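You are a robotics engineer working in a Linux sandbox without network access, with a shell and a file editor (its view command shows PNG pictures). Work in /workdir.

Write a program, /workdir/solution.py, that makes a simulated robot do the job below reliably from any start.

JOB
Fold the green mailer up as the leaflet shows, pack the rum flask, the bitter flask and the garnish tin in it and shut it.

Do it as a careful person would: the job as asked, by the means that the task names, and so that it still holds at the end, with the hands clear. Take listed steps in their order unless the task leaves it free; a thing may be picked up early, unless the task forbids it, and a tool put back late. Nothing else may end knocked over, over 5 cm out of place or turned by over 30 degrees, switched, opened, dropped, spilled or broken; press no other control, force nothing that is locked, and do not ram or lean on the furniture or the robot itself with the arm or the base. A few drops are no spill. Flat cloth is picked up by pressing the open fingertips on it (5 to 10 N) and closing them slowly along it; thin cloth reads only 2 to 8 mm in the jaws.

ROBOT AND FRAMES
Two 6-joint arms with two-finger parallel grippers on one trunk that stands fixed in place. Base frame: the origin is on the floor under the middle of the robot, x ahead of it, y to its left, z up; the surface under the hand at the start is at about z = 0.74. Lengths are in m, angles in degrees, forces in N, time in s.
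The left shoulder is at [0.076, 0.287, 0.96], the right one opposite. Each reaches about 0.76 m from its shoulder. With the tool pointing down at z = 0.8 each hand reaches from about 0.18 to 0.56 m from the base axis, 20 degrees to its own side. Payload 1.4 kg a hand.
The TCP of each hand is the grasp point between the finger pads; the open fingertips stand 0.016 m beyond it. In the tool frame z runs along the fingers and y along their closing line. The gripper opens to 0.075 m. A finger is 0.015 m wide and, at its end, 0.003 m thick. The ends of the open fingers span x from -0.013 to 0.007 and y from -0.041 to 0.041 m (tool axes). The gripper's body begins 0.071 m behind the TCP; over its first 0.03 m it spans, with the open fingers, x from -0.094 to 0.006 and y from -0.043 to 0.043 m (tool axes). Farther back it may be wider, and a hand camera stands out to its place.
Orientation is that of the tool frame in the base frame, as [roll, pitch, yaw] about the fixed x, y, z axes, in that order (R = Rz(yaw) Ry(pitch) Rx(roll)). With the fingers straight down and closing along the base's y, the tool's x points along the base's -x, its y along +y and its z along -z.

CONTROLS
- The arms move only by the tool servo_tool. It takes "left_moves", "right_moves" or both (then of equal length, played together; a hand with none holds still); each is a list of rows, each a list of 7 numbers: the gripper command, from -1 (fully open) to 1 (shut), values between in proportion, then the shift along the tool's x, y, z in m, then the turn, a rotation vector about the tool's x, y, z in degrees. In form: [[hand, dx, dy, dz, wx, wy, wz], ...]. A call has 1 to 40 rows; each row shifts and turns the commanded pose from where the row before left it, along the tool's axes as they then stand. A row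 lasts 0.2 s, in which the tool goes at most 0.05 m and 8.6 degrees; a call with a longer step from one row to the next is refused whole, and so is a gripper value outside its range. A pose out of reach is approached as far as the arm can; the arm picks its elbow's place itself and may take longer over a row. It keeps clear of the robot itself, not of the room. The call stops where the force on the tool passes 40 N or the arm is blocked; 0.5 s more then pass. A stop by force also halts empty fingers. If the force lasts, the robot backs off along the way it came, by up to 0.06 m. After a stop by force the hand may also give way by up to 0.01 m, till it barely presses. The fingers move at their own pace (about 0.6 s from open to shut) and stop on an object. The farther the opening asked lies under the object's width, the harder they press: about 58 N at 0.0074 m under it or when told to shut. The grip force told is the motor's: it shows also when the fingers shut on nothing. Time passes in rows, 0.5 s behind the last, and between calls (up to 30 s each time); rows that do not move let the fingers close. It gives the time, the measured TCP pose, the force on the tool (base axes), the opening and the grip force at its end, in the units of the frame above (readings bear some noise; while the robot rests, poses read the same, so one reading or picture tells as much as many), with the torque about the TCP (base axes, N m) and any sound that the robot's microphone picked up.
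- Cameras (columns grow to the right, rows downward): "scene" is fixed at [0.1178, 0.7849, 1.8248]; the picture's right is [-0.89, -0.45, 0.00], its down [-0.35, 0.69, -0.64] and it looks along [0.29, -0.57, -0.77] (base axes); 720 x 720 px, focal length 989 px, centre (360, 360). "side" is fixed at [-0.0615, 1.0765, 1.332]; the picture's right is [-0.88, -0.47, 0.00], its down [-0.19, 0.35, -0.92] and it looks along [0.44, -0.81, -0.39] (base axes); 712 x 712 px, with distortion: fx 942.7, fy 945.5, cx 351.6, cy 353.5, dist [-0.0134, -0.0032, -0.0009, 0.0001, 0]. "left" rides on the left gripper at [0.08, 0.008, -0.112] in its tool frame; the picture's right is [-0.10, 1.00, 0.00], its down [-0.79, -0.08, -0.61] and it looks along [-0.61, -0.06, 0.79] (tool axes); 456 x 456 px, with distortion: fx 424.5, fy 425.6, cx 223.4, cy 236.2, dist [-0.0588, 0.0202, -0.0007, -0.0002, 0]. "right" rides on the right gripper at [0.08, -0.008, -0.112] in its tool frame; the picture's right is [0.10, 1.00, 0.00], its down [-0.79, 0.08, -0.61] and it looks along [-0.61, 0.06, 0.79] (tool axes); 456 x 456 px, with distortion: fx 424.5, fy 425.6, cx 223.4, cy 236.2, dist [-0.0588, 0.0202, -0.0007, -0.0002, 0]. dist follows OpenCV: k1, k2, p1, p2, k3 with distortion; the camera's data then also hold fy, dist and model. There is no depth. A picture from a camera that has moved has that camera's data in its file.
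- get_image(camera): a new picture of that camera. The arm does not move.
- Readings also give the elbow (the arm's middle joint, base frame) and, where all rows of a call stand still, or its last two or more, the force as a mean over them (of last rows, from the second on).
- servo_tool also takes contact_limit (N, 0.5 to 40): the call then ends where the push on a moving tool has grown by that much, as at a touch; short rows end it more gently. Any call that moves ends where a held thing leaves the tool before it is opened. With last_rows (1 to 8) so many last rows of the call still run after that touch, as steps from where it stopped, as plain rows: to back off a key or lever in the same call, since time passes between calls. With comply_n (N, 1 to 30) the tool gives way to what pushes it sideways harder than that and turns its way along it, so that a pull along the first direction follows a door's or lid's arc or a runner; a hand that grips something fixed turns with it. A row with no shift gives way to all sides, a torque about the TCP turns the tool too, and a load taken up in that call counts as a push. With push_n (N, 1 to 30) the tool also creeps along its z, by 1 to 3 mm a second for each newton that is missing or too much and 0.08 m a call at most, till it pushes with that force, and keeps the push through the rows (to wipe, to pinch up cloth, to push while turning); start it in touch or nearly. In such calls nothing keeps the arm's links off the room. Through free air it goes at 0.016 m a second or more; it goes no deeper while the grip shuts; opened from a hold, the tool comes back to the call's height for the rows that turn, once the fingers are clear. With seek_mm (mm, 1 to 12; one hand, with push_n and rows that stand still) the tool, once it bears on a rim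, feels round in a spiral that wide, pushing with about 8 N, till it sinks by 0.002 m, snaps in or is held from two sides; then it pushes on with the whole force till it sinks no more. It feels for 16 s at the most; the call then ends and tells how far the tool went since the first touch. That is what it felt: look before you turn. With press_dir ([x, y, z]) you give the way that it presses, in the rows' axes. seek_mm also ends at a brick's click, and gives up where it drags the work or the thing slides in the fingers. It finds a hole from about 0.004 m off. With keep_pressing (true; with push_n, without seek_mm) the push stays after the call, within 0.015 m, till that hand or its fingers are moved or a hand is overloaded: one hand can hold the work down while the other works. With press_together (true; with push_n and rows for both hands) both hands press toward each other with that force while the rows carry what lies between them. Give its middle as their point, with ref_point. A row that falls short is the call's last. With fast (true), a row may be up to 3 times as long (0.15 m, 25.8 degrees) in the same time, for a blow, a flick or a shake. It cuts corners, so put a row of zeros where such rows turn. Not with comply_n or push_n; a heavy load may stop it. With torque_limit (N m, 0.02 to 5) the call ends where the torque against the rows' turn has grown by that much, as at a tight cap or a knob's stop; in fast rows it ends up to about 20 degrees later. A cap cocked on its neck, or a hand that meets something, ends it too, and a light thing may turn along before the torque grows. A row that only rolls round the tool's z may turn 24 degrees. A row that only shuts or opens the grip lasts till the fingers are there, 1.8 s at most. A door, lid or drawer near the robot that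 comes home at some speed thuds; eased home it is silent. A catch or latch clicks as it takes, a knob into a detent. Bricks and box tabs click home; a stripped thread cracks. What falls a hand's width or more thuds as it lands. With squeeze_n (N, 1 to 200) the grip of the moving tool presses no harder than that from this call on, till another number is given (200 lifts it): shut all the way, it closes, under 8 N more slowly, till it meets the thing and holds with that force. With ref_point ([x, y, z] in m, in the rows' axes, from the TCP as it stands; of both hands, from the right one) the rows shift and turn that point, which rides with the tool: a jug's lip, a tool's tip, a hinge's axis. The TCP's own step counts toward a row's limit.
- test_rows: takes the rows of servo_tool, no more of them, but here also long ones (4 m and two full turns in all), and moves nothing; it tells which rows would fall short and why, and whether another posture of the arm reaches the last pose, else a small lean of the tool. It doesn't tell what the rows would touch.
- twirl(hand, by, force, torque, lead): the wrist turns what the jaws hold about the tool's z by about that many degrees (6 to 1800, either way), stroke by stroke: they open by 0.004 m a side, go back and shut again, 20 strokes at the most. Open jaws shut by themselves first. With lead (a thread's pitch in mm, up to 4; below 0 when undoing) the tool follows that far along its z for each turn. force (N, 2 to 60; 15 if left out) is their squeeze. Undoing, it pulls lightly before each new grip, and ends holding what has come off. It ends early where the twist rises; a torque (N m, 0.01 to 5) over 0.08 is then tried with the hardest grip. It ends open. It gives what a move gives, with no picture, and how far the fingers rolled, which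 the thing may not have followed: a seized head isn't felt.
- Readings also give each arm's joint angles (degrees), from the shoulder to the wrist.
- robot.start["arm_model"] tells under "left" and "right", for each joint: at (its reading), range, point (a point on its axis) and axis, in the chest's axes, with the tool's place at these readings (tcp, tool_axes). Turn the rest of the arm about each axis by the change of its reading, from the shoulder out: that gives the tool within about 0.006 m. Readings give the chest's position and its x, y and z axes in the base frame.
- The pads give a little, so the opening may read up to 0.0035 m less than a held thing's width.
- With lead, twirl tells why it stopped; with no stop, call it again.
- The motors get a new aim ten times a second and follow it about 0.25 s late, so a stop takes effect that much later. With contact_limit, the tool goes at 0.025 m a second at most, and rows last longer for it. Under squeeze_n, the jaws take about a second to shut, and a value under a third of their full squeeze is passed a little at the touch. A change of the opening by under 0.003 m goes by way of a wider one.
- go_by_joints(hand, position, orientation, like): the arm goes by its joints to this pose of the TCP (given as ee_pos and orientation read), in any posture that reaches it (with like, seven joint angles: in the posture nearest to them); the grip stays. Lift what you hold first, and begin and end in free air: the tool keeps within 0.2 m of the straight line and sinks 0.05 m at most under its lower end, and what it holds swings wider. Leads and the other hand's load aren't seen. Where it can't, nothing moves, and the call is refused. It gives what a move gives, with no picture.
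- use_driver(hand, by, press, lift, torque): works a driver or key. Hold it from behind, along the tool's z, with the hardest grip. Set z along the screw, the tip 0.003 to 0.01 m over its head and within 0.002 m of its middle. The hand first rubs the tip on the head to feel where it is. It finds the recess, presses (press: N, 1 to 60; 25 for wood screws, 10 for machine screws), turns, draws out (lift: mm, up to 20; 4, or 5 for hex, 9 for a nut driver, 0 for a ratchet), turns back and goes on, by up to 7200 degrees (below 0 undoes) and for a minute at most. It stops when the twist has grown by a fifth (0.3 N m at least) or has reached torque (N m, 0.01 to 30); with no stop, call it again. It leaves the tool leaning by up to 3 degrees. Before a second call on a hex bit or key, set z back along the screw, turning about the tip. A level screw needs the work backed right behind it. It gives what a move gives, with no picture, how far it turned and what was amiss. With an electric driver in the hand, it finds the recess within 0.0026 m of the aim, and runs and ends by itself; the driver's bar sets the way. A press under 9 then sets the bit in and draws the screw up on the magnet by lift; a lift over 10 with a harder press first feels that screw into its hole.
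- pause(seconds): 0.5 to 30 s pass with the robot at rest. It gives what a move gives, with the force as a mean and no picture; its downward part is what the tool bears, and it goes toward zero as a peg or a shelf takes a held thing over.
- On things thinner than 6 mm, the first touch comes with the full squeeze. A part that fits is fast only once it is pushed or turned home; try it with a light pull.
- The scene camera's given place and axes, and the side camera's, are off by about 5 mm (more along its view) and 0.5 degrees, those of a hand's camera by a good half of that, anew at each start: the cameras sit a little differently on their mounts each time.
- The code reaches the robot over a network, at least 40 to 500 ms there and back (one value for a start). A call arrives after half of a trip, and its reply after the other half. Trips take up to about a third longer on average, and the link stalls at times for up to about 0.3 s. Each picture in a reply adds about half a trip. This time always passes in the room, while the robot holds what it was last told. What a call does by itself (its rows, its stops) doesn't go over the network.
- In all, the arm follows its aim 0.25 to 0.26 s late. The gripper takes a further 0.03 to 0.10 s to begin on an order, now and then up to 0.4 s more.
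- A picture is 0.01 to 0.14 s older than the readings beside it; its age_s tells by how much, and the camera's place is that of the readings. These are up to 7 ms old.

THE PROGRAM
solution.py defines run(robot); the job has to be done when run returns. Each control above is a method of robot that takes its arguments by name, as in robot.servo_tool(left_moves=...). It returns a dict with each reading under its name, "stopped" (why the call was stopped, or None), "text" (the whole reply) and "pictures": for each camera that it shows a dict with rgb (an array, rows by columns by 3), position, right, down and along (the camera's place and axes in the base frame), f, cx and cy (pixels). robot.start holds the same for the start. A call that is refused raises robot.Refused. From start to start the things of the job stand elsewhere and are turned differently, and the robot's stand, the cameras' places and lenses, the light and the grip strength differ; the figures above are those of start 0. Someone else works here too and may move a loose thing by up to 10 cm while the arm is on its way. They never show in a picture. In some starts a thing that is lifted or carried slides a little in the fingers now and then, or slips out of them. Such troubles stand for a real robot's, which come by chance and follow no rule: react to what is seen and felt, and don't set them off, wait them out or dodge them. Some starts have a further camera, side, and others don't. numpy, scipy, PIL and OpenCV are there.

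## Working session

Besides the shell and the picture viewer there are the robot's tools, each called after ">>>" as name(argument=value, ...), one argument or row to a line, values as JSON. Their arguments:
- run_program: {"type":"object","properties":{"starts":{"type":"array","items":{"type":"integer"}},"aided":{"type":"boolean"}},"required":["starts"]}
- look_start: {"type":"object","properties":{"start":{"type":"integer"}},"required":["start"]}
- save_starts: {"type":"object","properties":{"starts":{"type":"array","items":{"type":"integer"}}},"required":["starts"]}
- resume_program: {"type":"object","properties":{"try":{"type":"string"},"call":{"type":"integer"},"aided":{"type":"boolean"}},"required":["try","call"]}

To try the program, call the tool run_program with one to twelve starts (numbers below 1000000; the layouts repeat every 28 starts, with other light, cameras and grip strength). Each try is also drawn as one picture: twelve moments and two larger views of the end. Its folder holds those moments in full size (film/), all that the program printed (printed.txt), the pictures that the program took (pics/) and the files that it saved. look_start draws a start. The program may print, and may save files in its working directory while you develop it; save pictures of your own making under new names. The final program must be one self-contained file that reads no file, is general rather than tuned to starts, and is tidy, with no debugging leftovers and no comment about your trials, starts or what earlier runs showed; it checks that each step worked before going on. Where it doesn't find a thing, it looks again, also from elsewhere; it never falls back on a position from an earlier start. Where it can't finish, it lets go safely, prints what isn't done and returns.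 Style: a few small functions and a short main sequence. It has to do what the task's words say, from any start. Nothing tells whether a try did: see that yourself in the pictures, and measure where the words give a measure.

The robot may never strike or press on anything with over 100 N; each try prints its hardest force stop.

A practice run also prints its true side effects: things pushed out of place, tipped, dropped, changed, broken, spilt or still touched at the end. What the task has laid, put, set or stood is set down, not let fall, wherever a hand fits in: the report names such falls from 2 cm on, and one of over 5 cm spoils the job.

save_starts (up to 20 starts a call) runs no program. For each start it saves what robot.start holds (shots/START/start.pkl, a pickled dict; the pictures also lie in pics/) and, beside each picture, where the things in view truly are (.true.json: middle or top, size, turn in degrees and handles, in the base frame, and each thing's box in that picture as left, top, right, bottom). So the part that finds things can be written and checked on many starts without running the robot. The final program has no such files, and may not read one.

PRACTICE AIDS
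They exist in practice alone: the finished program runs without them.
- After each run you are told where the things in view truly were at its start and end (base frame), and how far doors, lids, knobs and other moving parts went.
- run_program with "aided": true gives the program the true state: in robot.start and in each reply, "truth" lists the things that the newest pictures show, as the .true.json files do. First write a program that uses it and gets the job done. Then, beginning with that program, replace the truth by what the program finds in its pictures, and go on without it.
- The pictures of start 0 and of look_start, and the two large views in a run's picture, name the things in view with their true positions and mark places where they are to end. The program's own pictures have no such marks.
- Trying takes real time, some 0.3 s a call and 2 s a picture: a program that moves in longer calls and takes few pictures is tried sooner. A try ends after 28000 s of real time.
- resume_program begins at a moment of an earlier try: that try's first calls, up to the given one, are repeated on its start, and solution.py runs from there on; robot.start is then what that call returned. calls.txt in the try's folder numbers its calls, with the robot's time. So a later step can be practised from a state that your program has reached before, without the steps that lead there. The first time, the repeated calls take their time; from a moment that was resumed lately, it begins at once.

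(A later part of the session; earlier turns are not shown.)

```bash
cd /workdir; cat dev/steps.py
```

```text
from aid import *
FIRST = frame((0.42, 0.21, TABLE))
WORK = frame((0.385, 0.245, TABLE), rot(Z, -90))
HAND = {-1: "left", 1: "right"}
NAME = {-1: "left ", 1: "right "}
LENGTH = {"front": 62.9, "flap": 56.6}


def mirrored(s, angles):
    """Hand angles given for the box's right side, for side s."""
    right, back, camera = angles
    return (right, back, camera) if s > 0 else (-right, back, -180 - camera)


def at(B, s, tip, angles, width=0.0, finger=None, push=(0, 0, 0)):
    """hand_at for side s, given as for the right side."""
    m = np.array([s, 1, 1])
    return hand_at(B, m * tip, mirrored(s, angles), width, None if finger is None else m * finger, m * push)


def backed(spot, mm, width=None):
    """The hand drawn back along its fingers."""
    return Spot(spot.pose @ frame(-Z * mm / 1000), spot.width if width is None else width)


def raised(spot, mm, width=None):
    return Spot(frame(Z * mm / 1000) @ spot.pose, spot.width if width is None else width)


def shifted(spot, B, mm):
    return Spot(frame(B[:3, :3] @ mm / 1000) @ spot.pose, spot.width)


def between(keys, t):
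    """The row of keys {t: values} at t."""
    ts = sorted(keys)
    return np.array([np.interp(t, ts, column) for column in np.array([keys[k] for k in ts], float).T])


def about(point, axis, deg):
    p = np.asarray(point) / 1000
    return frame(p, rot(axis, deg)) @ frame(-p)


def park(A, *hands):
    A.travel({h: Spot(frame((.3, -.2 if h == 'right' else .42, .95), axes(-Z + .3 * X, -X)), 0) for h in hands})


def pin(A, h, spot, force=20):
    """Presses the shut fingertips on the card; spot(z, push) gives the hand's place."""
    A.move({h: [spot(14, (0, 0, 0))]})
    A.move({h: [spot(0, (0, 0, 0))]}, step=5, settle=1)
    A.move({h: [spot(CARD, (0, 0, -force))]}, step=8, settle=1)


def unpin(A, h, mm=40):
    A.move({h: [raised(A.spot[h], 0)]}, step=10)
    A.move({h: [raised(A.spot[h], mm)]})


def crease_frame(B, name):
    """A frame on the table at the middle of the front wall's or the flap's crease, the panel toward its -y."""
    return B @ (frame((0, -0.0565, 0)) if name == "front" else frame((0, 0.2292, 0), rot(Z, 180)))


def ratchet(A, h, name, x, camera):
    """Creases a flat panel: one finger pins beside its crease while the other levers its edge up."""
    for n in range(6):
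        E = crease_frame(A.B, name)
        P = lambda z, a, w, push=(0, 0, 0): hand_at(E, (x, 6.5, z), (0, a, camera), w, Y, push)
        if n == 0: A.travel({h: P(60, 0, 75)})
        A.move({h: [P(10, -2, 75)]}); A.move({h: [P(-1, -2, 75)]}, step=5, settle=1)
        A.move({h: [P(2.8, -3, 75, (0, 0, -20))]}, step=8, settle=1)
        F, shut = (0, 6, -22), LENGTH[name] - 18
        A.move({h: [P(2.8, -3, LENGTH[name] + 7, F)._replace(width=shut)]}, settle=4, squeeze_n=18 if n == 0 else 14)
        w = A.width(h)
        A.move({h: [P(2.8, a, w, F)._replace(width=shut) for a in (9, 18, 27)]}, turn=3); w2 = A.width(h)
        A.move({h: [P(2.8, 24, w, (0, 0, -12))._replace(width=75)]}, settle=2)
        A.move({h: [P(15, 10, 75)]}, settle=1); rep(A, 'rest w %.0f %.0f' % (w, w2), '', name)
        A.folds[name] += 8; look(A)
        if A.folds[name] > 15: break
    A.move({h: [P(40, 0, 75)]})


def pinch_low(A, h, x, camera):
    """Slips a finger under the front wall's raised edge, pinches the wall and stands it up."""
    B, th, lam = A.B, A.folds['front'], 38
    e = on_panel('front', {'front': th}, x, -119.4, 1.4); tip = np.array([x, e[1] + (e[2] - 3) * np.tan(np.radians(lam)), 3])
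    Q = lambda p, w: hand_at(B, p, (0, -lam, camera), w, -Y)
    A.move({h: [Q(tip + (0, -30, 25), 45), Q(tip + (0, -22, 0), 45)]})
    A.move({h: [Q(tip + (0, -1, 0), 45)]}, step=8)
    A.move({h: [Q(tip + (0, -1, 0), 20)]}, step=4, settle=1, squeeze_n=200)
    A.jaws(h, 0); rep(A, 'clamp', h[0], 'front')
    r = 63 - (e[2] - 3) / np.cos(np.radians(lam))
    R = lambda a, t: hand_at(B, on_panel('front', {'front': a}, x, -56.5 - r), (0, t - 90, camera))
    A.move({h: [R(90 - lam, 90 - lam)] + [R(a, a) for a in (60, 70, 80, 90)]}, step=8, settle=1); rep(A, 'upright', h[0], 'front')
    A.folds['front'] = 87; look(A)


def carry(A, h, goal):
    B = A.B; G = np.linalg.inv(B) @ A.pose(h)
    w, d = turn_of(goal[:3, :3] @ B[:3, :3].T), goal[:3, 3] - B[:3, 3]
    A.B = goal
    A.move({h: [Spot(frame(B[:3, 3] + d * t + Z * z, rot(Z, w[2] * t) @ B[:3, :3]) @ G, 0)
                for t, z in ((0, .004), (.25, .004), (.5, .004), (.75, .004), (1, .004), (1, 0))]}, step=15, turn=6, settle=1)
    rep(A, 'carried', h[0], 'front'); look(A)


def let_go_wall(A, h, lean=20):
    """Leans the held front wall outward, then opens the hand, giving way as the wall springs back."""
    B, T = A.B, A.spot[h].pose
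    leant = lambda a: Spot(B @ about((0, -56.5, 1.4), X, a) @ np.linalg.inv(B) @ T, 0)
    A.move({h: [leant(lean / 2), leant(lean)]}, step=12)
    A.move({h: [shifted(leant(lean), B, (0, -5 * k, 0))._replace(width=10 * k) for k in range(1, 5)]}, settle=2)
    A.move({h: [backed(A.spot[h], 50)]}); rep(A, 'free', '', 'front')
    A.folds['front'] = 46; look(A)


def pinch_wall(A, h, x, camera, lean=20):
    """Pinches the creased front wall and stands it up."""
    B, th = A.B, A.folds['front']
    R = lambda a, t, w=0: hand_at(B, on_panel('front', {'front': a}, x, -56.5 - 42), (-15, -t, camera), w)
    A.travel({h: raised(R(th, 0, 45), 60)}); A.move({h: [backed(R(th, lean, 45), 35)]}); A.move({h: [R(th, lean, 45)]}, step=15, settle=1)
    A.jaws(h, 0, squeeze_n=200); rep(A, 'clamp', h[0], 'front')
    A.move({h: [R(90 - t, t) for t in (lean, lean / 2, 0)]}, step=12, settle=1); rep(A, 'upright', h[0], 'front')
    A.folds['front'] = 87; look(A)


SWEEP = {0: (-35, 50, 180), 30: (-30, 45, 180), 45: (-30, 45, 180), 75: (-15, 28, 180), 100: (-10, 25, 180)}


def raise_back(A):
    """The right hand pins the base while the left one, hooked under the flap, folds the back wall over."""
    behind = lambda a, y=272, under=-4: hand_at(A.B, on_panel('lid', {'back': a}, -30, y, under), between(SWEEP, a))
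    base = lambda z, push: hand_at(A.B, (0, 0, z), (-20, -40, 185), push=push)
    out = lambda: shifted(behind(0), A.B, (0, 35, 0))
    A.travel({'right': base(70, (0, 0, 0)), 'left': raised(out(), 40)})
    pin(A, 'right', base); rep(A, 'pin', 'r', 'front'); look(A)
    A.move({'left': [out()]}); A.move({'left': [behind(0)]}, step=10, settle=1); rep(A, 'under', 'l', 'flap', 'lid', 'back')
    for a in ((8, 16, 24, 32, 40), (50, 60, 70, 80, 90, 103)):
        A.folds.update(back=a[-1] - 18, lid=10, flap=25)
        A.move({'left': [behind(b) for b in a]}, step=20); rep(A, 'fold%d' % a[-1], 'lr', 'flap', 'lid', 'back')
    A.folds.update(back=41, lid=0)
    A.move({'left': [behind(b) for b in (85, 70, 55, 40)] + [behind(40, 218, 6)]}); rep(A, 'rest', 'l', 'flap', 'lid', 'back')
    for a in ((55, 70, 85, 100), (112, 122)):
        A.folds.update(back=a[-1] - 6, lid=10, flap=20)
        A.move({'left': [behind(b, 218 - (b - 40) / 4, 3) for b in a]}, step=20); rep(A, 'fold%d' % a[-1], 'lr', 'flap', 'lid', 'back')
    A.folds.update(back=58, lid=0)
    A.move({'left': [behind(b, 222, 3) for b in (100, 85, 70, 55)] + [behind(50, 250, 3)]}, settle=1); rep(A, 'rest', 'l', 'flap', 'lid', 'back', 'front')
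    unpin(A, 'right', 60); look(A)
    top = on_panel('flap', A.folds, -30, 286)
    A.move({'left': [hand_at(A.B, top + (0, 35, -20), (-25, 15, 180)), hand_at(A.B, top + (0, 20, 25), (-30, 0, 180))]})
    park(A, 'right')
    A.move({'left': [hand_at(A.B, top + (0, -120, 25), (-30, 0, 180))]}); rep(A, 'over', '', 'back')


OUTER = (33, -5, -90)
LID = {50: (68, -15, -90, 16), 70: (68, 10, -65, 12), 90: (60, 15, -60, 9), 110: (45, 15, -60, 5), 160: (45, 15, -60, 2)}


def hover(A, s):
    """Takes a hand to its waiting place beside the box, clear of the standing lid."""
    A.travel({HAND[s]: at(A.B, s, (185, -20, 110), (20, -12, -15))})


def pin_side(A, s):
    hover(A, s)
    spot = lambda z, push: at(A.B, s, (155, 10, z), OUTER, push=push)
    A.travel({HAND[s]: shifted(spot(60, (0, 0, 0)), A.B, (15 * s, 0, 0))})
    pin(A, HAND[s], spot); rep(A, 'pin', HAND[s][0]); look(A)


def behind_lid(A, a, x=100, y=182, off=0, force=0):
    *angles, under = between(LID, a)
    return hand_at(A.B, on_panel('lid', {'back': a}, x, y, under + off), angles, push=(0, 0, -force))


def overbend_back(A):
    pin_side(A, -1)
    a0 = A.folds['back'] - 3
    out = shifted(behind_lid(A, a0), A.B, (65, 0, 0))
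    A.travel({'right': backed(out, 40)}); A.move({'right': [out, behind_lid(A, a0)]}, step=20); rep(A, 'behind', 'r', 'back')
    A.folds['back'] = 135
    A.move({'right': [behind_lid(A, b) for b in (70, 85, 100, 115, 126, 136)]}, step=15); A.move({'right': [behind_lid(A, 136, 72, 126)]}, step=12)
    A.folds['back'] = 150
    A.move({'right': [behind_lid(A, b, 72, 126, 0, f) for b, f in ((143, 6), (150, 13), (154, 22))]}, step=6, settle=5); rep(A, 'fold', 'r', 'back', 'lid', 'right back ear')
    A.folds['back'] = 86
    A.move({'right': [behind_lid(A, b, 72, 126) for b in (150, 140, 125, 110, 95, 80)] + [behind_lid(A, 78, 72, 126, 4)]}, step=15)
    A.move({'right': [shifted(A.spot['right'], A.B, (110, 5, 10))]})
    unpin(A, 'left'); hover(A, -1); hover(A, 1); snap(A); rep(A, 'rest', '', 'back', 'lid', 'right wing', 'right back ear'); look(A)


def hold_front(A, s, force=10):
    """Pinches the front wall toward side s, stands it up and presses the box on the table with it."""
    h, th = HAND[s], A.folds['front']
    R = lambda a, t, w=0, f=0: at(A.B, s, on_panel('front', {'front': a}, 45, -56.5 - 40), (30, -t, 0), w, push=(0, 0, -f))
    lean = min(90 - th, 20)
    A.travel({h: backed(R(th, lean, 40), 55)}); A.move({h: [R(th, lean, 40)]}, step=15, settle=1)
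    A.jaws(h, 0, squeeze_n=200); rep(A, 'clamp', h[0], 'front')
    A.move({h: [R(90 - lean, lean), R(80, 10), R(88, 2)]}, step=12, settle=1)
    A.folds['front'] = 88; look(A)
    A.move({h: [R(88, 2, 0, force)]}, step=8, settle=1); rep(A, 'held', h[0], 'front'); look(A)


EARS = {"back": {0: (42, 0, -100), 30: (40, -15, -110), 60: (30, -40, -110), 90: (25, -40, -115), 120: (15, -40, -120),
                 140: (10, -45, -125), 158: (5, -50, -135)},
        "front": {60: (15, -40, -135), 90: (25, -35, -135), 120: (30, -30, -135), 140: (40, -25, -135), 158: (45, -15, -125)}}


def fold_ear(A, s, wall):
    h, ear, k = HAND[s], NAME[s] + wall + ' ear', 1 if wall == 'back' else -1
    def behind(a, off=0):
        tip = on_panel(ear, {wall: A.folds[wall], ear: a}, s * 137, k * 70.5, 4 + off)
        return hand_at(A.B, tip, mirrored(s, between(EARS[wall], a)))
    a0 = min(A.folds[ear], 0)
    out = shifted(behind(a0, 8), A.B, (40 * s, 0, 0))
    A.travel({h: raised(out, 70)}); A.move({h: [out, behind(a0, 8)]}, step=20); rep(A, 'behind', h[0], ear)
    for a in ((0, 20, 40, 60, 80, 100, 120), (135, 150, 165), (178,)):
        A.folds[ear] = min(a[-1], 170)
        A.move({h: [behind(b) for b in a]}, step=10, settle=1); rep(A, 'fold%d' % a[-1], h[0], ear, wall)
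    A.folds[ear] = 95
    A.move({h: [behind(b) for b in (160, 140, 120, 100, 80)] + [behind(75, 4)]}, step=15)
    A.move({h: [shifted(A.spot[h], A.B, (25 * s, 0, 70))]}); hover(A, s); snap(A); rep(A, 'rest', '', ear, wall); look(A)


def stand_back(A):
    a0 = A.folds['back'] - 4
    out = shifted(behind_lid(A, a0), A.B, (65, 0, 0))
    A.travel({'right': backed(out, 40)}); A.move({'right': [out, behind_lid(A, a0)]}, step=20)
    A.move({'right': [behind_lid(A, b) for b in (90, 103)]}, step=10, settle=2); snap(A); rep(A, 'pushed', 'r', 'back', 'lid', 'right back ear')
    A.folds['back'] = 85
    A.move({'right': [behind_lid(A, b) for b in (90, 75)]}, step=10); A.move({'right': [shifted(A.spot['right'], A.B, (85, 0, 0))]})
    hover(A, 1); snap(A); rep(A, 'rest', '', 'back', 'right back ear', 'right front ear'); look(A)


def polar(x, z, r, deg):
    return np.array([x + r * np.cos(np.radians(deg)), 0, z + r * np.sin(np.radians(deg))])


def tip_box(A, s, edge, deg):
    """The holding hand tips the box over its far edge, so that side s rises."""
    h = HAND[-s]; held = A.spot[h]
    A.move({h: [Spot(held.pose, 0)]}, step=8)
    A.move({h: [Spot(A.B @ about((-s * edge, 0, 0), Y, -s * deg) @ np.linalg.inv(A.B) @ held.pose, 0)]}, step=8, settle=1)
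    return held


def roll_side(A, s):
    h, n = HAND[s], NAME[s]; N = (n + 'outer', n + 'top', n + 'inner'); y = np.array([0, -10, 0])
    P = lambda tip, lean, front, w=0: at(A.B, s, tip + y, (lean, -front, -90), w, -X)
    A.travel({h: P((275, 0, 60), 50, 15)}); A.move({h: [P((265, 0, 12), 55, 15)]})
    held = tip_box(A, s, *((230, 5) if s > 0 else (100, 7))); rep(A, 'tipped', 'lr', 'front', *N)
    A.move({h: [P((208, 0, 10), 55, 15)]}, step=15)
    A.move({HAND[-s]: [Spot(held.pose, 0), held]}, step=8, settle=1); rep(A, 'under', 'lr', 'front', *N)
    for a in ((12, 20, 30, 45), (60, 75, 90, 100)):
        A.folds[N[0]] = min(90, a[-1] - 5)
        A.move({h: [P(polar(98.2, 1.4, 110, b), 55 - b * .25, 15 + b * .15) for b in a]}, step=15); rep(A, 'up%d' % a[-1], h[0], *N, 'back', n + 'back ear', n + 'front ear')
    snap(A)
    ROLL = ((118, 46, 30, 0), (125, 46, 30, 62), (150, 46, 30, 62), (178, 46, 30, 60), (200, 45, 26, 55), (222, 44, 20, 44), (248, 42, 10, 26), (262, 42, 2, 16))
    for k in (ROLL[:2], ROLL[2:4], ROLL[4:6], ROLL[6:]):
        A.folds.update({N[1]: min(90, k[-1][0] - 90), N[2]: max(0, k[-1][0] - 180)})
        A.move({h: [P(polar(95, 66, r, b), lean, 30, w) for b, r, lean, w in k]}, step=8, settle=2); snap(A); rep(A, 'roll%d' % k[-1][0], h[0], *N, 'back', 'front')
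    A.move({h: [at(A.B, s, (95, -10, 24), (0, -30, -90))]}, settle=4); snap(A); rep(A, 'squeezed', h[0], *N, 'back', 'front'); print([l for l in A.last['text'].split('\n') if 'ound' in l])
    A.jaws(h, 30); A.move({h: [backed(A.spot[h], 70)]}); hover(A, s); snap(A); rep(A, 'free', '', *N, 'back', 'front')


PALM = np.array([0.006, 0, -0.071])


def with_palm(spot, force):
    """The same place, pressing down with the edge of the palm."""
    return spot._replace(load=np.r_[-Z * force, np.cross(spot.pose[:3, :3] @ PALM, -Z * force)])
```

```bash
cd /workdir; cat dev/core.py dev/model.py dev/aid.py
```

```text
from collections import namedtuple
import numpy as np
from model import *
TIP = np.array([0.002, 0, 0.016])
OTHER = {"left": "right", "right": "left"}


def attitude(right, back, camera):
    """A hand that points down with its camera toward that bearing, then leans to the box's right and back."""
    return rot(X, -back) @ rot(Y, right) @ rot(Z, camera) @ np.diag([1.0, -1, -1])


Spot = namedtuple("Spot", "pose width load", defaults=(np.zeros(6),))
STIFFNESS = np.array([260, 320, 260, 23, 14, 12.0])


def hand_at(B, tip, angles, width=0.0, finger=None, push=(0, 0, 0)):
    """The hand with its fingertips, or the one toward `finger`, at tip (mm, box frame B), pushing so many N."""
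    R = attitude(*angles)
    side = 0 if finger is None else np.sign(R[:, 1] @ finger)
    arm = R @ (TIP + Y * side * width / 2000)
    load = np.r_[B[:3, :3] @ push, B[:3, :3] @ np.cross(arm, push)]
    return Spot(B @ frame(np.asarray(tip) / 1000 - arm, R), width, load)


def on_panel(name, folds, x, y, under=0.0):
    """Where the flat blank's point (x, y) lies at these folds; `under` mm off the middle, to its underside."""
    return apply(panel_frames(folds)[name], (x, y, -under))


def eased(hand, T, slack=2.0):
    """Pose T, tilted about the fingertips by as little as it takes to bring it within the arm's reach."""
    tip = apply(T, TIP)
    turns = [frame(tip, rot(k * a, 1.5)) @ frame(-tip) for a in (X, Y, Z) for k in (1, -1)]
    for _ in range(25):
        if margin(hand, T) >= slack:
            break
        T = max((turn @ T for turn in turns), key=lambda U: margin(hand, U))
    return T


class Trouble(Exception):
    pass


class Arms:
    """Both arms: keeps the commanded poses and corrects them by each arm's measured joint offsets."""

    def __init__(self, robot):
        self.robot, self.last = robot, robot.start
        self.offsets = {h: np.zeros(6) for h in SIDE}
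        self.sink = {h: 0.0 for h in SIDE}
        self.aim = {h: self.reading(h) for h in SIDE}
        self.spot = {h: Spot(self.aim[h], 0) for h in SIDE}
        self.grip = {h: min(75.0, self.width(h)) if self.last[h + "_finger_force"] < 5 else 0.0 for h in SIDE}

    def reading(self, hand):
        R = Rotation.from_euler("xyz", self.last[hand + "_orientation"], degrees=True).as_matrix()
        return frame(self.last[hand + "_ee_pos"], R)

    def width(self, hand):
        return self.last[hand + "_gripper_width"] * 1000

    def to_aim(self, hand, T, load=np.zeros(6)):
        T = eased(hand, frame(Z * self.sink[hand]) @ T)
        if margin(hand, T) < 0:
            raise Trouble("the %s arm cannot reach a pose %s %s" % (hand, T[:3, 3].round(3), joints(hand, T)))
        q = joints(hand, T)
        return forward(hand, q - self.offsets[hand] + np.degrees(jacobian(hand, q, T[:3, 3]).T @ load / STIFFNESS))

    def from_aim(self, hand, T):
        return frame(-Z * self.sink[hand]) @ forward(hand, joints(hand, T) + self.offsets[hand])

    def pose(self, hand):
        return self.from_aim(hand, self.reading(hand))

    def tip(self, hand, B):
        return apply(np.linalg.inv(B) @ self.pose(hand), TIP) * 1000

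    def move(self, paths, step=30, turn=8.0, settle=0, **options):
        """Plays paths {hand: [(pose, opening), ...]} together, at most step mm and turn degrees a row."""
        rows = {h: [] for h in paths}
        for stage in zip(*paths.values()):
            goals = {h: (self.to_aim(h, s.pose, s.load), s.width) for h, s in zip(paths, stage)}
            self.spot.update(zip(paths, stage))
            steps = {h: (T[:3, 3] - self.aim[h][:3, 3], turn_of(self.aim[h][:3, :3].T @ T[:3, :3]))
                     for h, (T, _) in goals.items()}
            n = 1 + int(max(max(np.linalg.norm(d) * 1000 / step, np.linalg.norm(w) / turn) for d, w in steps.values()))
            for h, (d, w) in steps.items():
                R, (T, width) = self.aim[h][:3, :3], goals[h]
                for opening in np.linspace(self.grip[h], width, n + 1)[1:]:
                    rows[h].append([float(v) for v in (np.clip(1 - opening / 37.5, -1, 1), *(R.T @ d / n), *(w / n))])
                    R = R @ Rotation.from_rotvec(w / n, degrees=True).as_matrix()
                self.aim[h], self.grip[h] = T, width
        for h in rows:
            rows[h] += [[rows[h][-1][0]] + [0.0] * 6] * settle
        for i in range(0, len(rows[h]), 40):
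            self.last = self.robot.servo_tool(**{h + "_moves": rows[h][i:i + 40] for h in rows}, **options)
            if self.last["stopped"] or "short by" in self.last["text"]:
                print('STOP', self.last["stopped"], [l for l in self.last["text"].split('\n') if 'short by' in l])
                self.aim.update({h: self.reading(h) for h in (SIDE if self.last["stopped"] else rows)})
                return False
        return True

    def travel(self, goals, **options):
        """Goes through free air to goals {hand: (pose, opening)}, by the joints."""
        ends = {h: (joints(h, self.from_aim(h, self.aim[h])), joints(h, eased(h, T))) for h, (T, *_) in goals.items()}
        for h, (T, *_) in goals.items():
            self.to_aim(h, T)
        n = 1 + int(max(abs(b - a).max() for a, b in ends.values()) / 5)
        return self.move({h: [Spot(forward(h, a + (b - a) * t), goals[h][1]) for t in np.linspace(0, 1, n + 1)[1:]]
                          for h, (a, b) in ends.items()}, step=48, turn=8.4, **options)

    def jaws(self, hand, width, rows=3, **options):
        return self.move({hand: [self.spot[hand]._replace(width=width)]}, settle=rows, **options)
import numpy as np
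from kin import *
TABLE, CARD = 0.74, 2.8


def make_panels():
    """name: (parent, point on the crease, outward direction, outline), in mm on the flat blank."""
    both = lambda half: half + [(-x, y) for x, y in half[::-1]]
    panels = {"base": (None, None, None, both([(98.2, -56.5), (98.2, 56.5)])),
              "front": ("base", (0, -56.5), -Y, both([(3, -109), (8, -112), (11, -119.4), (95, -119.4), (95, -56.5)])),
              "back": ("base", (0, 56.5), Y, both([(95, 56.5), (95, 119.5)])),
              "lid": ("back", (0, 119.5), Y, both([(87.2, 119.5), (87.2, 229.2)])),
              "flap": ("lid", (0, 229.2), Y,
                       both([(82.6, 229.2), (82.6, 265), (80, 274), (76.5, 279.4), (70.5, 283.6), (62, 285.8)]))}
    ear = [(95, 59.3), (147.8, 62.5), (147.8, 101.8), (123, 115.7), (95, 117.3)]
    wing = [(87.2, 122), (100.5, 125.1), (110.5, 130.9), (120.5, 139.6), (130.5, 151.6), (141.4, 168.5),
            (141.4, 203.8), (87.2, 222.8)]
    strip = lambda a, b, c, d: [(a, -c), (b, -d), (b, d), (a, c)]
    for s, side in ((-1, "left "), (1, "right ")):
        for name, parent, x, outline in (("front ear", "front", 95, [(a, -b) for a, b in ear]),
                                         ("back ear", "back", 95, ear), ("wing", "lid", 87.2, wing),
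                                         ("outer", "base", 98.2, strip(98.2, 161.3, 57.7, 57.7)),
                                         ("top", side + "outer", 161.3, strip(161.3, 168, 53.9, 53.9)),
                                         ("inner", side + "top", 168, strip(168, 229.6, 53.8, 50.8))):
            panels[side + name] = (parent, (s * x, 0), s * X, [(s * a, b) for a, b in outline])
    return panels


PANELS = make_panels()


def panel_frames(folds):
    """For each panel, the motion (mm) from its place on the flat blank to its place at these fold angles."""
    frames = {"base": frame((0, 0, CARD / 2))}
    for name, (parent, point, out, _) in PANELS.items():
        if parent:
            R, p = rot(np.cross(out, Z), folds.get(name, 0.0)), np.array([*point, 0])
            frames[name] = frames[parent] @ frame(p - R @ p, R)
    return frames
from core import *
import pickle,os
OFF={26:{'left':np.array([0.38,0.37,-0.29,0.16,1.23,-0.99]),'right':np.array([-0.63,1.1,-1.71,2.22,-0.14,-0.96])}}
NAMES={'front':'front wall','back':'back wall','lid':'lid','flap':'tuck flap'}
for s in('left ','right '): NAMES.update({s+'front ear':s+'front ear',s+'back ear':s+'back ear',s+'wing':s+'lid wing',s+'outer':s+'outer wall',s+'top':s+'wall top',s+'inner':s+'inner wall'})
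def dry(r): return type(r).__name__=='Dry'
def things(A): return {t['name']:t for t in A.last.get('truth',[])}
def true_folds(A):
    t=things(A); return {k:t['green mailer '+v]['now'] for k,v in NAMES.items() if 'green mailer '+v in t}
def true_box(A,full=False):
    t=things(A);f=true_folds(A);F=panel_frames(f);P=[];Q=[];
    if len([n for n in f if PANELS[n][0]=='base'])+('green mailer' in t)<2: return A.B
    if 'green mailer' in t: P.append([0,0,1.4]);Q.append(t['green mailer']['centre'])
    for n in f:
        par,pt,out,poly=PANELS[n];p=par
        while p!='base' and p in f: p=PANELS[p][0]
        if p!='base': continue
        poly=np.array(poly);P.append(apply(F[n],[*(poly.min(0)+poly.max(0))/2,0]));Q.append(t['green mailer '+NAMES[n]]['centre'])
    full=full and len(P)>3
    P=np.array(P)/1000;Q=np.array(Q);p,q=P-P.mean(0),Q-Q.mean(0)
    if full:
        R=Rotation.align_vectors(q,p)[0].as_matrix();return frame(Q.mean(0)-R@P.mean(0),R)
    R=rot(Z,np.degrees(np.arctan2((p[:,0]*q[:,1]-p[:,1]*q[:,0]).sum(),(p[:,:2]*q[:,:2]).sum())))
    return frame([*(Q.mean(0)-R@P.mean(0))[:2],TABLE],R)
def short(n): return n.replace('left ','l').replace('right ','r').replace(' ear','E').replace('front','fr').replace('back','bk')
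def rep(A,tag,hands='',*names):
    if dry(A.robot): A.robot.note(tag);return
    B=A.B;f=true_folds(A);D=np.linalg.inv(B)@true_box(A,True);s=lambda v,k=0:' '.join('%.*f'%(k,x) for x in v);o=['#%d'%A.calls,tag]
    for h in SIDE:
        if h[0] in hands: o.append('%s[%s] F[%s] w%.1f'%(h[0],s(A.tip(h,B)),s(B[:3,:3].T@A.last[h+'_wrist_force']),A.width(h)))
    print(*o,*['%s=%s'%(short(n),f.get(n)) for n in names],'box[%s|%s]'%(s(D[:3,3]*1000),s(turn_of(D[:3,:3]))))
def look(A,**kw):
    if dry(A.robot): return
    A.folds.update(true_folds(A))
    try: A.B=true_box(A)
    except Exception: print('no box')
def key(r): return (r['clock'],*r['left_ee_pos'],*r['right_ee_pos'])
def states(f):
    out=[]
    with open(f,'rb') as g:
        try:
            while True: out.append(pickle.load(g))
        except EOFError: return out
def recall(run,call):
    import glob
    return [v for k,v in states(glob.glob('/workdir/runs/%03d_*/state.pkl'%run)[0]) if v['calls']<=call][-1]|{'calls':call}
class Logged:
    def __init__(s,robot): s.r=robot;s.start=robot.start;s.Refused=robot.Refused
    def __getattr__(s,n):
        def f(**k):
            r=getattr(s.r,n)(**k);s.A.calls+=1
            for l in r.get('text','').split('\n'):
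                if any(w in l for w in('click','thud','crack','heard','sound')): print('  HEARD',l[:150])
            if 'left_ee_pos' in r:
                with open('state.pkl','ab') as g: pickle.dump((key(r),{k:v for k,v in s.A.__dict__.items() if k not in('robot','last')}),g)
            return r
        return f
def setup(robot,resume=None,s=26):
    if dry(robot):
        robot.state=resume and recall(*resume);return robot.arms()
    L=Logged(robot);A=Arms(L);L.A=A;A.calls=0;A.offsets=OFF[s];A.sink={'left':.001,'right':.001};A.spot={h:Spot(A.pose(h),A.grip[h]) for h in SIDE}
    A.folds={n:0.0 for n in PANELS}
    if resume:
        A.__dict__.update(recall(*resume))
        for h in SIDE:
            d=(A.reading(h)-A.aim[h])[:3,3]*1000;print('resume',h,d.round(1))
            if not A.spot[h].load.any() and np.linalg.norm(d)>2.5: A.aim[h]=A.reading(h)
    look(A);return A
def snap(A,c='side'):
    if not dry(A.robot): A.last['truth']=list({t['name']:t for t in A.last['truth']+A.robot.get_image(camera=c)['truth']}.values())
```

```bash
cd /workdir; cat dev/kin.py dev/dry.py dev/srch.py dev/shape.py; cat viz.py mont.py; ls runs/038_start26 runs/038_start26/pics runs/037_start26/pics
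```

```text
import numpy as np
from scipy.spatial.transform import Rotation

SIDE = {"left": 1.0, "right": -1.0}
LOW = np.array([-148, -88, 2, -88, 2, -118.0])
HIGH = np.array([173, 118, 175, 88, 178, 118.0])


def unit(v):
    v = np.asarray(v, float)
    return v / np.linalg.norm(v)


def rot(axis, deg):
    return Rotation.from_rotvec(unit(axis) * np.radians(deg)).as_matrix()


def frame(p=(0, 0, 0), R=None):
    T = np.eye(4)
    T[:3, 3] = p
    if R is not None:
        T[:3, :3] = R
    return T


def apply(T, P):
    return np.asarray(P, float) @ T[:3, :3].T + T[:3, 3]


def axes(z, x):
    z = unit(z)
    x = unit(np.asarray(x, float) - z * np.dot(z, x))
    return np.column_stack([x, np.cross(z, x), z])


def turn_of(R):
    return np.degrees(Rotation.from_matrix(R).as_rotvec())


X, Y, Z = np.eye(3)


def joints(hand, T):
    """Joint angles (degrees) that put the hand at pose T; the elbow is overstretched where it is too far."""
    s = SIDE[hand]
    R = T[:3, :3]
    w = T[:3, 3] - R @ [0.044, 0, 0.1663] - [0.06, 0.3 * s, 0.96]
    q1 = np.arctan2(w[1], w[0])
    R = rot(Z, -np.degrees(q1)) @ R
    z = R[:, 2]
    q5 = np.arcsin(np.clip(z[1], -1, 1))
    pitch = np.arctan2(-z[0], -z[2])
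    r = np.hypot(w[0], w[1]) - 0.02 + 0.074 * np.sin(pitch)
    h = w[2] + 0.074 * np.cos(pitch)
    a, b, d = 0.264, np.hypot(0.245, 0.06), np.hypot(r, h)
    over, d = max(0.0, d - a - b + 1e-6), np.clip(d, 0.05, a + b - 1e-6)
    q2 = np.arctan2(r, h) - np.arccos((a * a + d * d - b * b) / (2 * a * d))
    q3 = np.pi - np.arccos((a * a + b * b - d * d) / (2 * a * b)) + np.arctan2(0.06, 0.245) - 10 * over
    q4 = pitch - q2 - q3 + np.pi
    M = (rot(Y, np.degrees(pitch)) @ rot(X, np.degrees(q5))).T @ R
    q6 = np.arctan2(-M[1, 0], -M[0, 0])
    q = np.degrees([-s * q1, q2, q3, q4, s * q5, s * q6])
    q[4] += 90
    return q


def margin(hand, T):
    """Degrees left to the nearest joint limit at pose T (negative: out of reach)."""
    q = joints(hand, T)
    return float(min((q - LOW).min(), (HIGH - q).min(), (q[2] - 20) / 2))


def chain(hand, q):
    """Frames of the six joints and of the TCP at joint angles q."""
    s = SIDE[hand]
    steps = [((0.06, 0.3 * s, 0.96), Z, -s * q[0]), ((0.02, 0, 0), Y, q[1]), ((0, 0, 0.264), Y, q[2] - 90),
             ((0.245, 0, 0.06), Y, q[3] - 90), ((0, 0, -0.074), X, s * (q[4] - 90)), ((0, 0, 0), Z, s * q[5])]
    T, out = np.eye(4), []
    for p, a, deg in steps:
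        T = T @ frame(p, rot(a, deg))
        out.append(T)
    return out + [T @ frame((-0.044, 0, -0.1663), np.diag([-1.0, 1, -1]))]


def forward(hand, q):
    return chain(hand, q)[-1]


def jacobian(hand, q, point):
    """How a point of the hand (base frame) moves and turns with each joint, per radian."""
    s = SIDE[hand]
    columns = []
    for F, axis in zip(chain(hand, q), (-s * Z, Y, Y, Y, s * X, s * Z)):
        a = F[:3, :3] @ axis
        columns.append(np.r_[np.cross(a, point - F[:3, 3]), a])
    return np.array(columns).T
"""Kinematic stand-in: python3 dev/dry.py [state.pkl]; reports the least slack between rep() marks."""
import sys,runpy,pickle;sys.path[:0]=['/workdir/dev']
from srch import *
import core
class Dry:
    dry=True
    class Refused(Exception): pass
    def __init__(s,state=None,B=None):
        s.T={'left':frame((.25,.11,1.0),np.diag([1.,-1,-1])@rot(Z,180)),'right':frame((.36,-.16,.95),np.diag([1.,-1,-1])@rot(Z,180))};s.w={'left':75,'right':75}
        s.state,s.B0,s.t,s.worst,s.n=state,B,0,{},0;s.start=s.reply()
    def reply(s):
        r={'stopped':None,'text':'','clock':s.t}
        for h in SIDE: r.update({h+'_ee_pos':s.T[h][:3,3],h+'_orientation':Rotation.from_matrix(s.T[h][:3,:3]).as_euler('xyz',degrees=True),h+'_gripper_width':max(s.w[h],2.5)/1000,h+'_finger_force':0,h+'_wrist_force':np.zeros(3)})
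        return r
    def arms(s):
        A=s.A=Arms(s);A.folds={n:0.0 for n in PANELS};A.B=s.B0
        if s.state:
            A.__dict__.update(s.state);A.aim={h:A.spot[h].pose for h in SIDE};s.T=dict(A.aim);s.w=dict(A.grip);A.last=s.reply()
        to=A.to_aim;A.to_aim=lambda h,T,load=None:to(h,T)
        return A
    def low(s,k,v):
        s.worst[k]=min(s.worst.get(k,1e9),v)
    def servo_tool(s,left_moves=None,right_moves=None,**o):
        M={h:m for h,m in(('left',left_moves),('right',right_moves)) if m};n=len(list(M.values())[0]);s.t+=n*.2+.6;s.n+=1
        Bi=np.linalg.inv(s.A.B);F=panel_frames(s.A.folds);trees={k:cKDTree(apply(F[k],PP[k])) for k in PANELS} if s.full else {}
        for i in range(n):
            for h,m in M.items():
                r=m[i];s.T[h]=s.T[h]@frame(r[1:4],Rotation.from_rotvec(r[4:],degrees=True).as_matrix());s.w[h]=(1-r[0])*37.5
                g=margin(h,s.T[h]);s.low(h[0]+'joint',g)
                if g>-90:
                    L=links(h,joints(h,s.T[h]));L=L[(L[:,2]<.92)&(abs(L[:,1])<.42)]
                    if len(L): s.low(h[0]+'trunk',(L[:,0].min()-.15)*1000)
            if i%2==0 or i==n-1:
                C={h:cloud(h,s.T[h],s.w[h]) for h in SIDE};P={h:np.vstack(list(C[h].values())) for h in SIDE}
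                s.low('hands',cKDTree(P['left']).query(P['right'],distance_upper_bound=.1)[0].min()*1000-20)
                for h in M:
                    b=apply(Bi,np.vstack([v for k,v in C[h].items() if k not in('tip','fing')]))*1000;s.low(h[0]+'table',b[:,2].min()-3)
                    for k,t in trees.items(): s.low(h[0]+'/'+k,t.query(b,distance_upper_bound=20)[0].min())
        return s.reply()
    full=True
    def note(s,tag):
        print('%4.0f'%s.t,tag,' '.join('%s:%.0f'%kv for kv in s.worst.items() if kv[1]<8));s.worst={}
if __name__=='__main__':
    import glob
    st=None
    if len(sys.argv)>2:
        from aid import states
        st=[v for k,v in states('/workdir/runs/%s/state.pkl'%sys.argv[1]) if v['calls']==int(sys.argv[2])][0]
    R=Dry(st,box_at(.434,.072,-97));runpy.run_path('/workdir/solution.py')['run'](R);R.note('end');print(R.n,'calls')
from chk import *
from core import *
import itertools
def box_at(x,y,yaw=-90): return frame((x,y,TABLE),rot(Z,yaw))
def _pts(poly,s=2.5):
    poly=np.array(poly,float);lo,hi=poly.min(0),poly.max(0)
    g=np.stack(np.meshgrid(np.arange(lo[0],hi[0],s),np.arange(lo[1],hi[1],s)),-1).reshape(-1,2);g=np.c_[g,0*g[:,0]]
    e=np.vstack([a+(b-a)*np.linspace(0,1,int(np.linalg.norm(b-a)/1.5)+2)[:,None] for a,b in zip(poly,np.roll(poly,-1,0))])
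    return np.vstack([g[pdist(g,poly)<-1.39],np.c_[e,0*e[:,0]]])
PP={n:_pts(p[3]) for n,p in PANELS.items()}
def tree(folds,names):
    F=panel_frames(folds);return cKDTree(np.vstack([apply(F[n],PP[n]) for n in names]),balanced_tree=False,compact_nodes=False)
def rate(h,Bs,tip,ang,w,finger,trees,others,touch,items=False):
    """least slack (mm / deg) of one pose, with its name"""
    out=[]
    for B in Bs:
        T=hand_at(B,tip,ang,w,finger).pose;m=margin(h,T);out.append((m,'joint'))
        if m<0: return (m-60,'joint')
        L=links(h,joints(h,T));low=L[(L[:,2]<.92)&(abs(L[:,1])<.42)]
        if len(low): out.append(((low[:,0].min()-.15)*1000,'trunk'))
    T=hand_at(np.eye(4),tip,ang,w,finger).pose;f=fingers(w/1000);d=16-f[:,2]*1000
    f=apply(T,f)*1000;b=apply(T,BODY[h])*1000;L=apply(np.linalg.inv(B),L)*1000;allp=np.vstack([b,L])
    out.append((allp[:,2].min()-5,'table'));out.append(((f[:,2]+12-d*.25)[d>8].min(),'ftable'))
    if items: 
        k=allp[:,0]>items
        if k.any(): out.append((allp[k,2].min()-32,'items'))
    if min(out)[0]<0: return (min(out)[0]-30,min(out)[1])
    out.append((trees[0].query(allp,distance_upper_bound=30)[0].min()-4,'body'))
    if trees[1] is not None: out.append((trees[1].query(f,distance_upper_bound=30)[0].min()*1.5,'finger'))
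    for Fi,poly,sg in trees[2]:
        p=apply(Fi,f);k=(pdist(p*[1,1,0],poly)<-1.39)&(d>touch)
        if k.any(): out.append(((-sg*p[k,2]-1.4)[:].min()*2+8,'touch'))
    if others is not None: out.append((others.query(np.vstack([allp,f]),distance_upper_bound=50)[0].min()-12,'hand'))
    return min(out)
def prep(h,Bs,wp,other):
    names=list(PANELS);t=wp.get('on',[]);fo=wp['folds']
    trees=[tree(fo,names),tree(fo,[n for n in names if n not in t and n not in wp.get('skip',[])]),[(np.linalg.inv(panel_frames(fo)[n]),PANELS[n][3],wp.get('sign',1)) for n in t]]
    o=wp.get('other',other)
    if o is not None:
        B=Bs[-1];o=cKDTree(apply(np.linalg.inv(B),np.vstack(list(cloud(OTHER[h],hand_at(B,*o).pose,o[2] if len(o)>2 else 0).values())))*1000)
    return trees,o
def check(h,Bs,wps,angs,other=None,touch=8,items=False):
    for wp,a in zip(wps,angs):
        trees,o=prep(h,Bs,wp,other);r=rate(h,Bs,wp['tip'],a,wp.get('w',0),wp.get('finger'),trees,o,touch,items)
        print('  ',np.round(wp['tip']),a,'%.0f %s'%r,[joints(h,hand_at(B,wp['tip'],a,wp.get('w',0),wp.get('finger')).pose).round().astype(int).tolist() if r[1]=='joint' and r[0]>-149 else '' for B in Bs])
def search(h,Bs,wps,rights,backs,cams,other=None,touch=8,items=False,cap=14,smooth=.02):
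    G=np.array(list(itertools.product(rights,backs,cams)),float);Rq=Rotation.from_matrix([attitude(*g) for g in G]).as_quat()
    D=np.degrees(2*np.arccos(np.clip(abs(Rq@Rq.T),0,1)));C=smooth*D+(D/30)**2*smooth*30;cost=None;back=[]
    for wp in wps:
        trees,o=prep(h,Bs,wp,other)
        s=np.array([rate(h,Bs,wp['tip'],g,wp.get('w',0),wp.get('finger'),trees,o,touch,items)[0] for g in G])
        c=(np.maximum(cap-s,0)/5)**2
        if cost is None: cost=c
        else: M=cost[:,None]+C;back.append(M.argmin(0));cost=M.min(0)+c
    k=[cost.argmin()]
    for b in back[::-1]: k.append(b[k[-1]])
    angs=[tuple(int(v) for v in G[i]) for i in k[::-1]];check(h,Bs,wps,angs,other,touch,items);return angs
import numpy as np
from kin import *
def box(x,y,z,s=.008):
    g=[np.linspace(a,b,max(2,int(abs(b-a)/s)+2)) for a,b in (x,y,z)]
    P=np.stack(np.meshgrid(*g,indexing='ij'),-1).reshape(-1,3)
    lo,hi=P.min(0),P.max(0); return P[((P==lo)|(P==hi)).any(1)]
def cyl(a,b,r,s=.012):
    a,b=np.array(a,float),np.array(b,float);z=unit(b-a);R=axes(z,X if abs(z[0])<.9 else Y)
    t=np.linspace(0,2*np.pi,max(6,int(6.3*r/s)),endpoint=False);c=np.c_[np.cos(t),np.sin(t),0*t]@R.T
    return np.vstack([a+(b-a)*u+c*r for u in np.linspace(0,1,max(2,int(np.linalg.norm(b-a)/s)+1))]+[a+c*r/2,b+c*r/2])
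D=[0,11,23,34,45,55,62];WID=[10,24,35,45,60,79,95];TH=np.interp(D,[0,20,40,62],[2,5,11,20])
def fingers(w):
    P=[]
    for d in np.arange(0,62.1,3.1):
        wd,th=np.interp(d,D,WID),np.interp(d,D,TH)
        for x in np.linspace(7-wd,7,max(3,int(wd/6))):
            for s in(-1,1): P+=[(x,s*w*500,16-d),(x,s*(w*500+th),16-d)]
    return np.array(P)/1000
def body(h):
    s=SIDE[h]
    return np.vstack([box((-.088,.006),(-.043,.043),(-.046,-.071)),cyl((-.044,0,-.071),(-.044,0,-.195),.03),cyl((-.014,0,-.125),(.08,.008*s,-.125),.006),box((.066,.098),(.008*s-.014,.008*s+.014),(-.104,-.135))])
BODY={h:body(h) for h in SIDE}
def links(h,q):
    F=chain(h,q)
    return np.vstack([apply(F[3],cyl((0,0,-.074),(.085,0,-.074),.03)),apply(F[3],cyl((0,-.035,0),(0,.035,0),.032)),apply(F[3],cyl((.06,0,-.074),(.03,0,0),.025)),apply(F[2],cyl((0,0,.06),(.245,0,.06),.03,.02)),apply(F[2],cyl((0,-.04,0),(0,.04,0),.045,.02)),apply(F[1],cyl((0,0,0),(0,0,.264),.035,.02))])
import numpy as np,cv2,json,pickle,glob
def project(cam,P):
    P=np.asarray(P,float); d=P-np.asarray(cam['position'])
    x=d@np.asarray(cam['right']);y=d@np.asarray(cam['down']);z=d@np.asarray(cam['along'])
    x=x/z;y=y/z
    if cam.get('dist') is not None:
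        k1,k2,p1,p2,k3=cam['dist'];r2=x*x+y*y;g=1+k1*r2+k2*r2*r2+k3*r2**3
        x,y=x*g+2*p1*x*y+p2*(r2+2*x*x),y*g+p1*(r2+2*y*y)+2*p2*x*y
    return np.stack([cam['f']*x+cam['cx'],cam.get('fy',cam['f'])*y+cam['cy']],-1)
def rectify(cam,c,yaw,z,xr,yr,res):
    a=np.radians(yaw);X,Y=np.meshgrid(np.arange(xr[0],xr[1],res),np.arange(yr[1],yr[0],-res))
    P=np.stack([c[0]+X*np.cos(a)-Y*np.sin(a),c[1]+X*np.sin(a)+Y*np.cos(a),X*0+z],-1)
    uv=project(cam,P).astype(np.float32)
    return cv2.remap(cam['rgb'],uv[...,0]-.5,uv[...,1]-.5,cv2.INTER_CUBIC)
def truth(s):
    th={}
    for f in glob.glob(f'/workdir/shots/{s}/pics/*.true.json'):
        for t in json.load(open(f))['things']: th[t['name']]=t
    return th
def start(s): return pickle.load(open(f'/workdir/shots/{s}/start.pkl','rb'))
import sys,glob,cv2,numpy as np
# usage: mont.py out cols size files...
out,cols,size=sys.argv[1],int(sys.argv[2]),int(sys.argv[3]);fs=sys.argv[4:]
ims=[]
for f in fs:
    im=cv2.imread(f);h,w=im.shape[:2];k=size/max(h,w)
    im=cv2.resize(im,None,fx=k,fy=k,interpolation=cv2.INTER_AREA if k<1 else cv2.INTER_CUBIC)
    c=np.zeros((size,size,3),np.uint8);c[:im.shape[0],:im.shape[1]]=im[:size,:size]
    cv2.putText(c,f.split('/')[-1][:-4],(3,14),0,.45,(255,255,255),1);ims.append(c)
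while len(ims)%cols: ims.append(np.zeros((size,size,3),np.uint8))
cv2.imwrite(out,np.vstack([np.hstack(ims[i:i+cols]) for i in range(0,len(ims),cols)]))
runs/037_start26/pics:
186_side.json
186_side.png
199_right.json
199_right.png

runs/038_start26:
calls.txt
film
film.png
pics
printed.txt
solution.py
state.pkl

runs/038_start26/pics:
202_right.json
202_right.png
```

```bash
cd /workdir; cat runs/037_start26/printed.txt | tail -40; cat runs/038_start26/printed.txt | tail -30; grep -n . runs/035_start26/printed.txt | tail -50
```

```text
resume left [ 3.7 -1.4  4.1]
resume right [ 8.1 10.3  8.2]
taken
STOP stopped in row 3 (right hand): the held thing left the tool; the commanded pose is now the measured one []
#148 near r[94 -6 30] F[10 -6 -0] w11.7 router=89.8 rtop=68.8 rinner=108.1 bk=82.4 fr=86.4 box[1 1 1|0 -0 0]
#149 down 18 0 r[94 -5 23] F[4 -3 3] w11.8 router=89.8 rtop=69.4 rinner=107.9 bk=82.5 fr=86.4 box[0 2 -0|0 0 -0]
#150 down 14 0 r[95 -4 17] F[5 -3 2] w11.7 router=89.8 rtop=69.5 rinner=108.3 bk=82.5 fr=86.4 box[0 2 -0|0 0 -0]
#151 down 10 0 r[95 -2 12] F[4 -3 4] w11.7 router=89.8 rtop=69.5 rinner=108.4 bk=82.5 fr=86.4 box[0 2 -0|0 0 -0]
#152 down 6 0 r[95 -1 8] F[1 -1 3] w11.6 router=89.8 rtop=69.4 rinner=108.8 bk=82.5 fr=86.4 box[0 2 -0|0 0 -0]
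#153 down 6 10 r[95 -3 5] F[-2 1 15] w11.7 router=89.8 rtop=69.4 rinner=108.8 bk=82.5 fr=86.3 box[0 2 -0|0 0 -0]
#154 down 6 18 r[95 -4 2] F[2 -2 22] w11.6 router=89.8 rtop=69.4 rinner=108.8 bk=82.5 fr=86.3 box[0 2 -0|0 0 -0]
#155 squeeze r[96 -4 3] F[3 -2 22] w8.4 router=90.2 rtop=68.9 rinner=111.2 bk=82.5 fr=86.3 box[0 2 -0|0 0 -0]
#156 open r[103 -5 2] F[5 -2 24] w25.1 router=90.0 rtop=69.1 rinner=110.9 bk=82.5 fr=86.3 box[0 2 -0|0 0 -0]
#158 free r[96 -43 78] F[-6 3 0] w30.1 router=64.8 rtop=43.3 rinner=66.8 bk=82.3 fr=86.5 box[2 1 -0|0 0 -1]
resume left [ 0.3  1.5 -0.2]
resume right [1.5 0.6 4.8]
#150 near r[91 29 19] F[-2 -2 4] w11.2 router=90.0 rtop=69.3 rinner=108.8 bk=82.5 fr=82.8 box[-4 18 0|0 0 1]
#151 down 20 0 r[91 31 19] F[-1 -5 11] w11.0 router=90.0 rtop=69.3 rinner=108.8 bk=82.5 fr=82.6 box[-4 19 0|1 0 1]
#152 down 16 0 r[91 31 18] F[2 -9 13] w11.0 router=90.2 rtop=69.3 rinner=108.8 bk=82.5 fr=82.5 box[-4 20 1|1 1 1]
#153 down 13 0 r[91 32 18] F[3 -8 17] w11.6 router=90.4 rtop=68.8 rinner=109.2 bk=82.5 fr=82.5 box[-4 20 0|1 1 1]
#154 down 13 10 r[91 33 16] F[3 -10 27] w11.7 router=90.4 rtop=68.7 rinner=109.3 bk=82.5 fr=82.4 box[-4 20 1|1 1 1]
#155 down 13 18 r[94 31 8] F[4 -10 29] w11.6 router=90.4 rtop=68.8 rinner=109.1 bk=82.5 fr=82.4 box[-5 21 1|1 1 1]
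#156 down 13 25 r[94 30 5] F[5 -12 36] w11.8 router=90.4 rtop=68.8 rinner=109.1 bk=82.5 fr=82.4 box[-5 21 1|1 1 1]
STOP stopped in row 1 (right hand): the force on the tool passed its limit at 40 N (the readings are from after the stop); the commanded pose is now the measured one []
#157 squeeze r[89 36 20] F[6 -3 14] w8.6 router=90.4 rtop=67.7 rinner=112.3 bk=82.5 fr=82.4 box[-6 26 1|1 1 1]
#158 open r[87 33 6] F[-3 -5 35] w25.1 router=88.8 rtop=66.7 rinner=95.3 bk=82.4 fr=81.9 box[-7 25 1|1 1 1]
#160 free r[96 33 73] F[1 -1 -1] w30.4 router=79.7 rtop=46.1 rinner=72.0 bk=81.7 fr=81.5 box[-0 23 1|-0 -1 -0]
1:resume left [ 0.4  0.2 -2.5]
2:resume right [1.  1.6 0.6]
3:#87 pin l[-159 10 -2] F[-1 4 17] w0.0 box[0 0 -0|0 0 -0]
4:#89 behind r[100 155 82] F[5 -8 2] w0.0 bk=51.0 box[-0 -0 0|-0 -0 0]
5:#92 fold r[67 3 31] F[0 -1 20] w0.0 bk=148.2 lid=2.3 rbkE=-25.3 box[-0 -0 0|-0 -0 0]
6:#99 rest bk=None lid=None rwing=1.4 rbkE=None box[-0 1 1|25 -0 0]
7:#102 clamp l[-46 -71 37] F[-0 -3 9] w2.4 fr=65.7 box[0 4 -0|0 0 -0]
8:#104 held l[-46 -60 41] F[-1 -1 6] w2.4 fr=86.8 box[0 -0 -0|0 -0 -0]
9:#106 behind r[136 75 14] F[-4 6 -2] w0.0 rbkE=-7.7 box[-0 -0 -0|0 0 0]
10:#107 fold120 r[79 23 24] F[4 -2 0] w0.0 rbkE=112.4 bk=84.3 box[-0 -0 -0|0 -0 0]
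11:#108 fold165 r[57 45 20] F[6 -2 1] w0.0 rbkE=160.4 bk=73.4 box[-0 -0 -0|0 -0 0]
12:#109 fold178 r[54 54 18] F[7 -6 2] w0.0 rbkE=171.9 bk=69.4 box[-0 -0 -0|0 -0 0]
13:#113 rest rbkE=89.6 bk=69.5 box[-0 -0 -0|0 -0 0]
14:#115 behind r[135 -67 18] F[2 0 -1] w0.0 rfrE=-0.0 box[0 -0 -0|-0 -0 -0]
15:#116 fold120 r[79 -17 19] F[2 -2 1] w0.0 rfrE=112.3 fr=86.8 box[0 -0 -0|0 0 0]
16:#117 fold165 r[55 -37 20] F[3 -2 3] w0.0 rfrE=159.1 fr=86.8 box[0 -0 -0|-0 -0 0]
17:#118 fold178 r[53 -39 20] F[1 5 -1] w0.0 rfrE=160.9 fr=86.7 box[0 -0 -0|-0 -0 0]
18:#122 rest rfrE=86.8 fr=86.7 box[0 -0 -0|0 0 -0]
19:#126 pushed r[99 42 127] F[-2 6 1] w0.0 bk=92.4 lid=6.9 rbkE=89.6 box[0 0 3|3 -0 -0]
20:#130 rest bk=83.5 rbkE=89.6 rfrE=86.8 box[0 0 -0|0 0 -0]
21:#134 tipped l[-51 -58 57] F[1 -0 0] w2.4 r[264 -9 15] F[-1 0 2] w0.0 fr=82.3 router=0.2 rtop=-0.0 rinner=-0.0 box[-2 2 14|-4 -5 -0]
22:#136 under l[-49 -58 41] F[-1 -4 12] w2.4 r[208 -7 11] F[4 -1 1] w0.0 fr=86.9 router=7.6 rtop=5.4 rinner=4.9 box[-5 2 -0|0 -0 0]
23:#137 up45 r[177 -7 79] F[2 1 -2] w0.0 router=33.5 rtop=12.1 rinner=11.2 bk=80.8 rbkE=89.5 rfrE=86.8 box[-5 2 -0|0 0 0]
24:#138 up100 r[82 -8 111] F[8 -5 1] w0.0 router=90.4 rtop=8.1 rinner=6.6 bk=80.8 rbkE=90.1 rfrE=90.0 box[-5 2 -0|0 -0 1]
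25:#141 roll125 r[92 -0 96] F[0 -1 2] w61.6 router=90.4 rtop=25.3 rinner=12.5 bk=80.7 fr=86.9 box[-5 2 -0|0 -0 1]
26:#143 roll178 r[71 -1 62] F[3 -3 3] w59.7 router=90.4 rtop=59.5 rinner=28.5 bk=81.3 fr=86.9 box[-5 2 -0|0 -0 1]
27:#145 roll222 r[73 1 42] F[2 -0 4] w44.7 router=90.2 rtop=65.3 rinner=62.1 bk=81.9 fr=86.9 box[-5 2 -0|0 -0 1]
28:#147 roll262 r[86 -2 32] F[4 -2 1] w16.1 router=89.3 rtop=68.4 rinner=101.9 bk=82.2 fr=86.9 box[-5 2 -0|0 0 1]
29:#149 squeezed r[89 -3 31] F[4 -2 2] w8.8 router=89.9 rtop=71.0 rinner=109.1 bk=82.5 fr=86.8 box[-5 2 -0|0 0 0]
30:[]
31:#153 free router=51.1 rtop=39.2 rinner=60.3 bk=81.9 fr=86.9 box[-4 2 -0|0 0 0]
```

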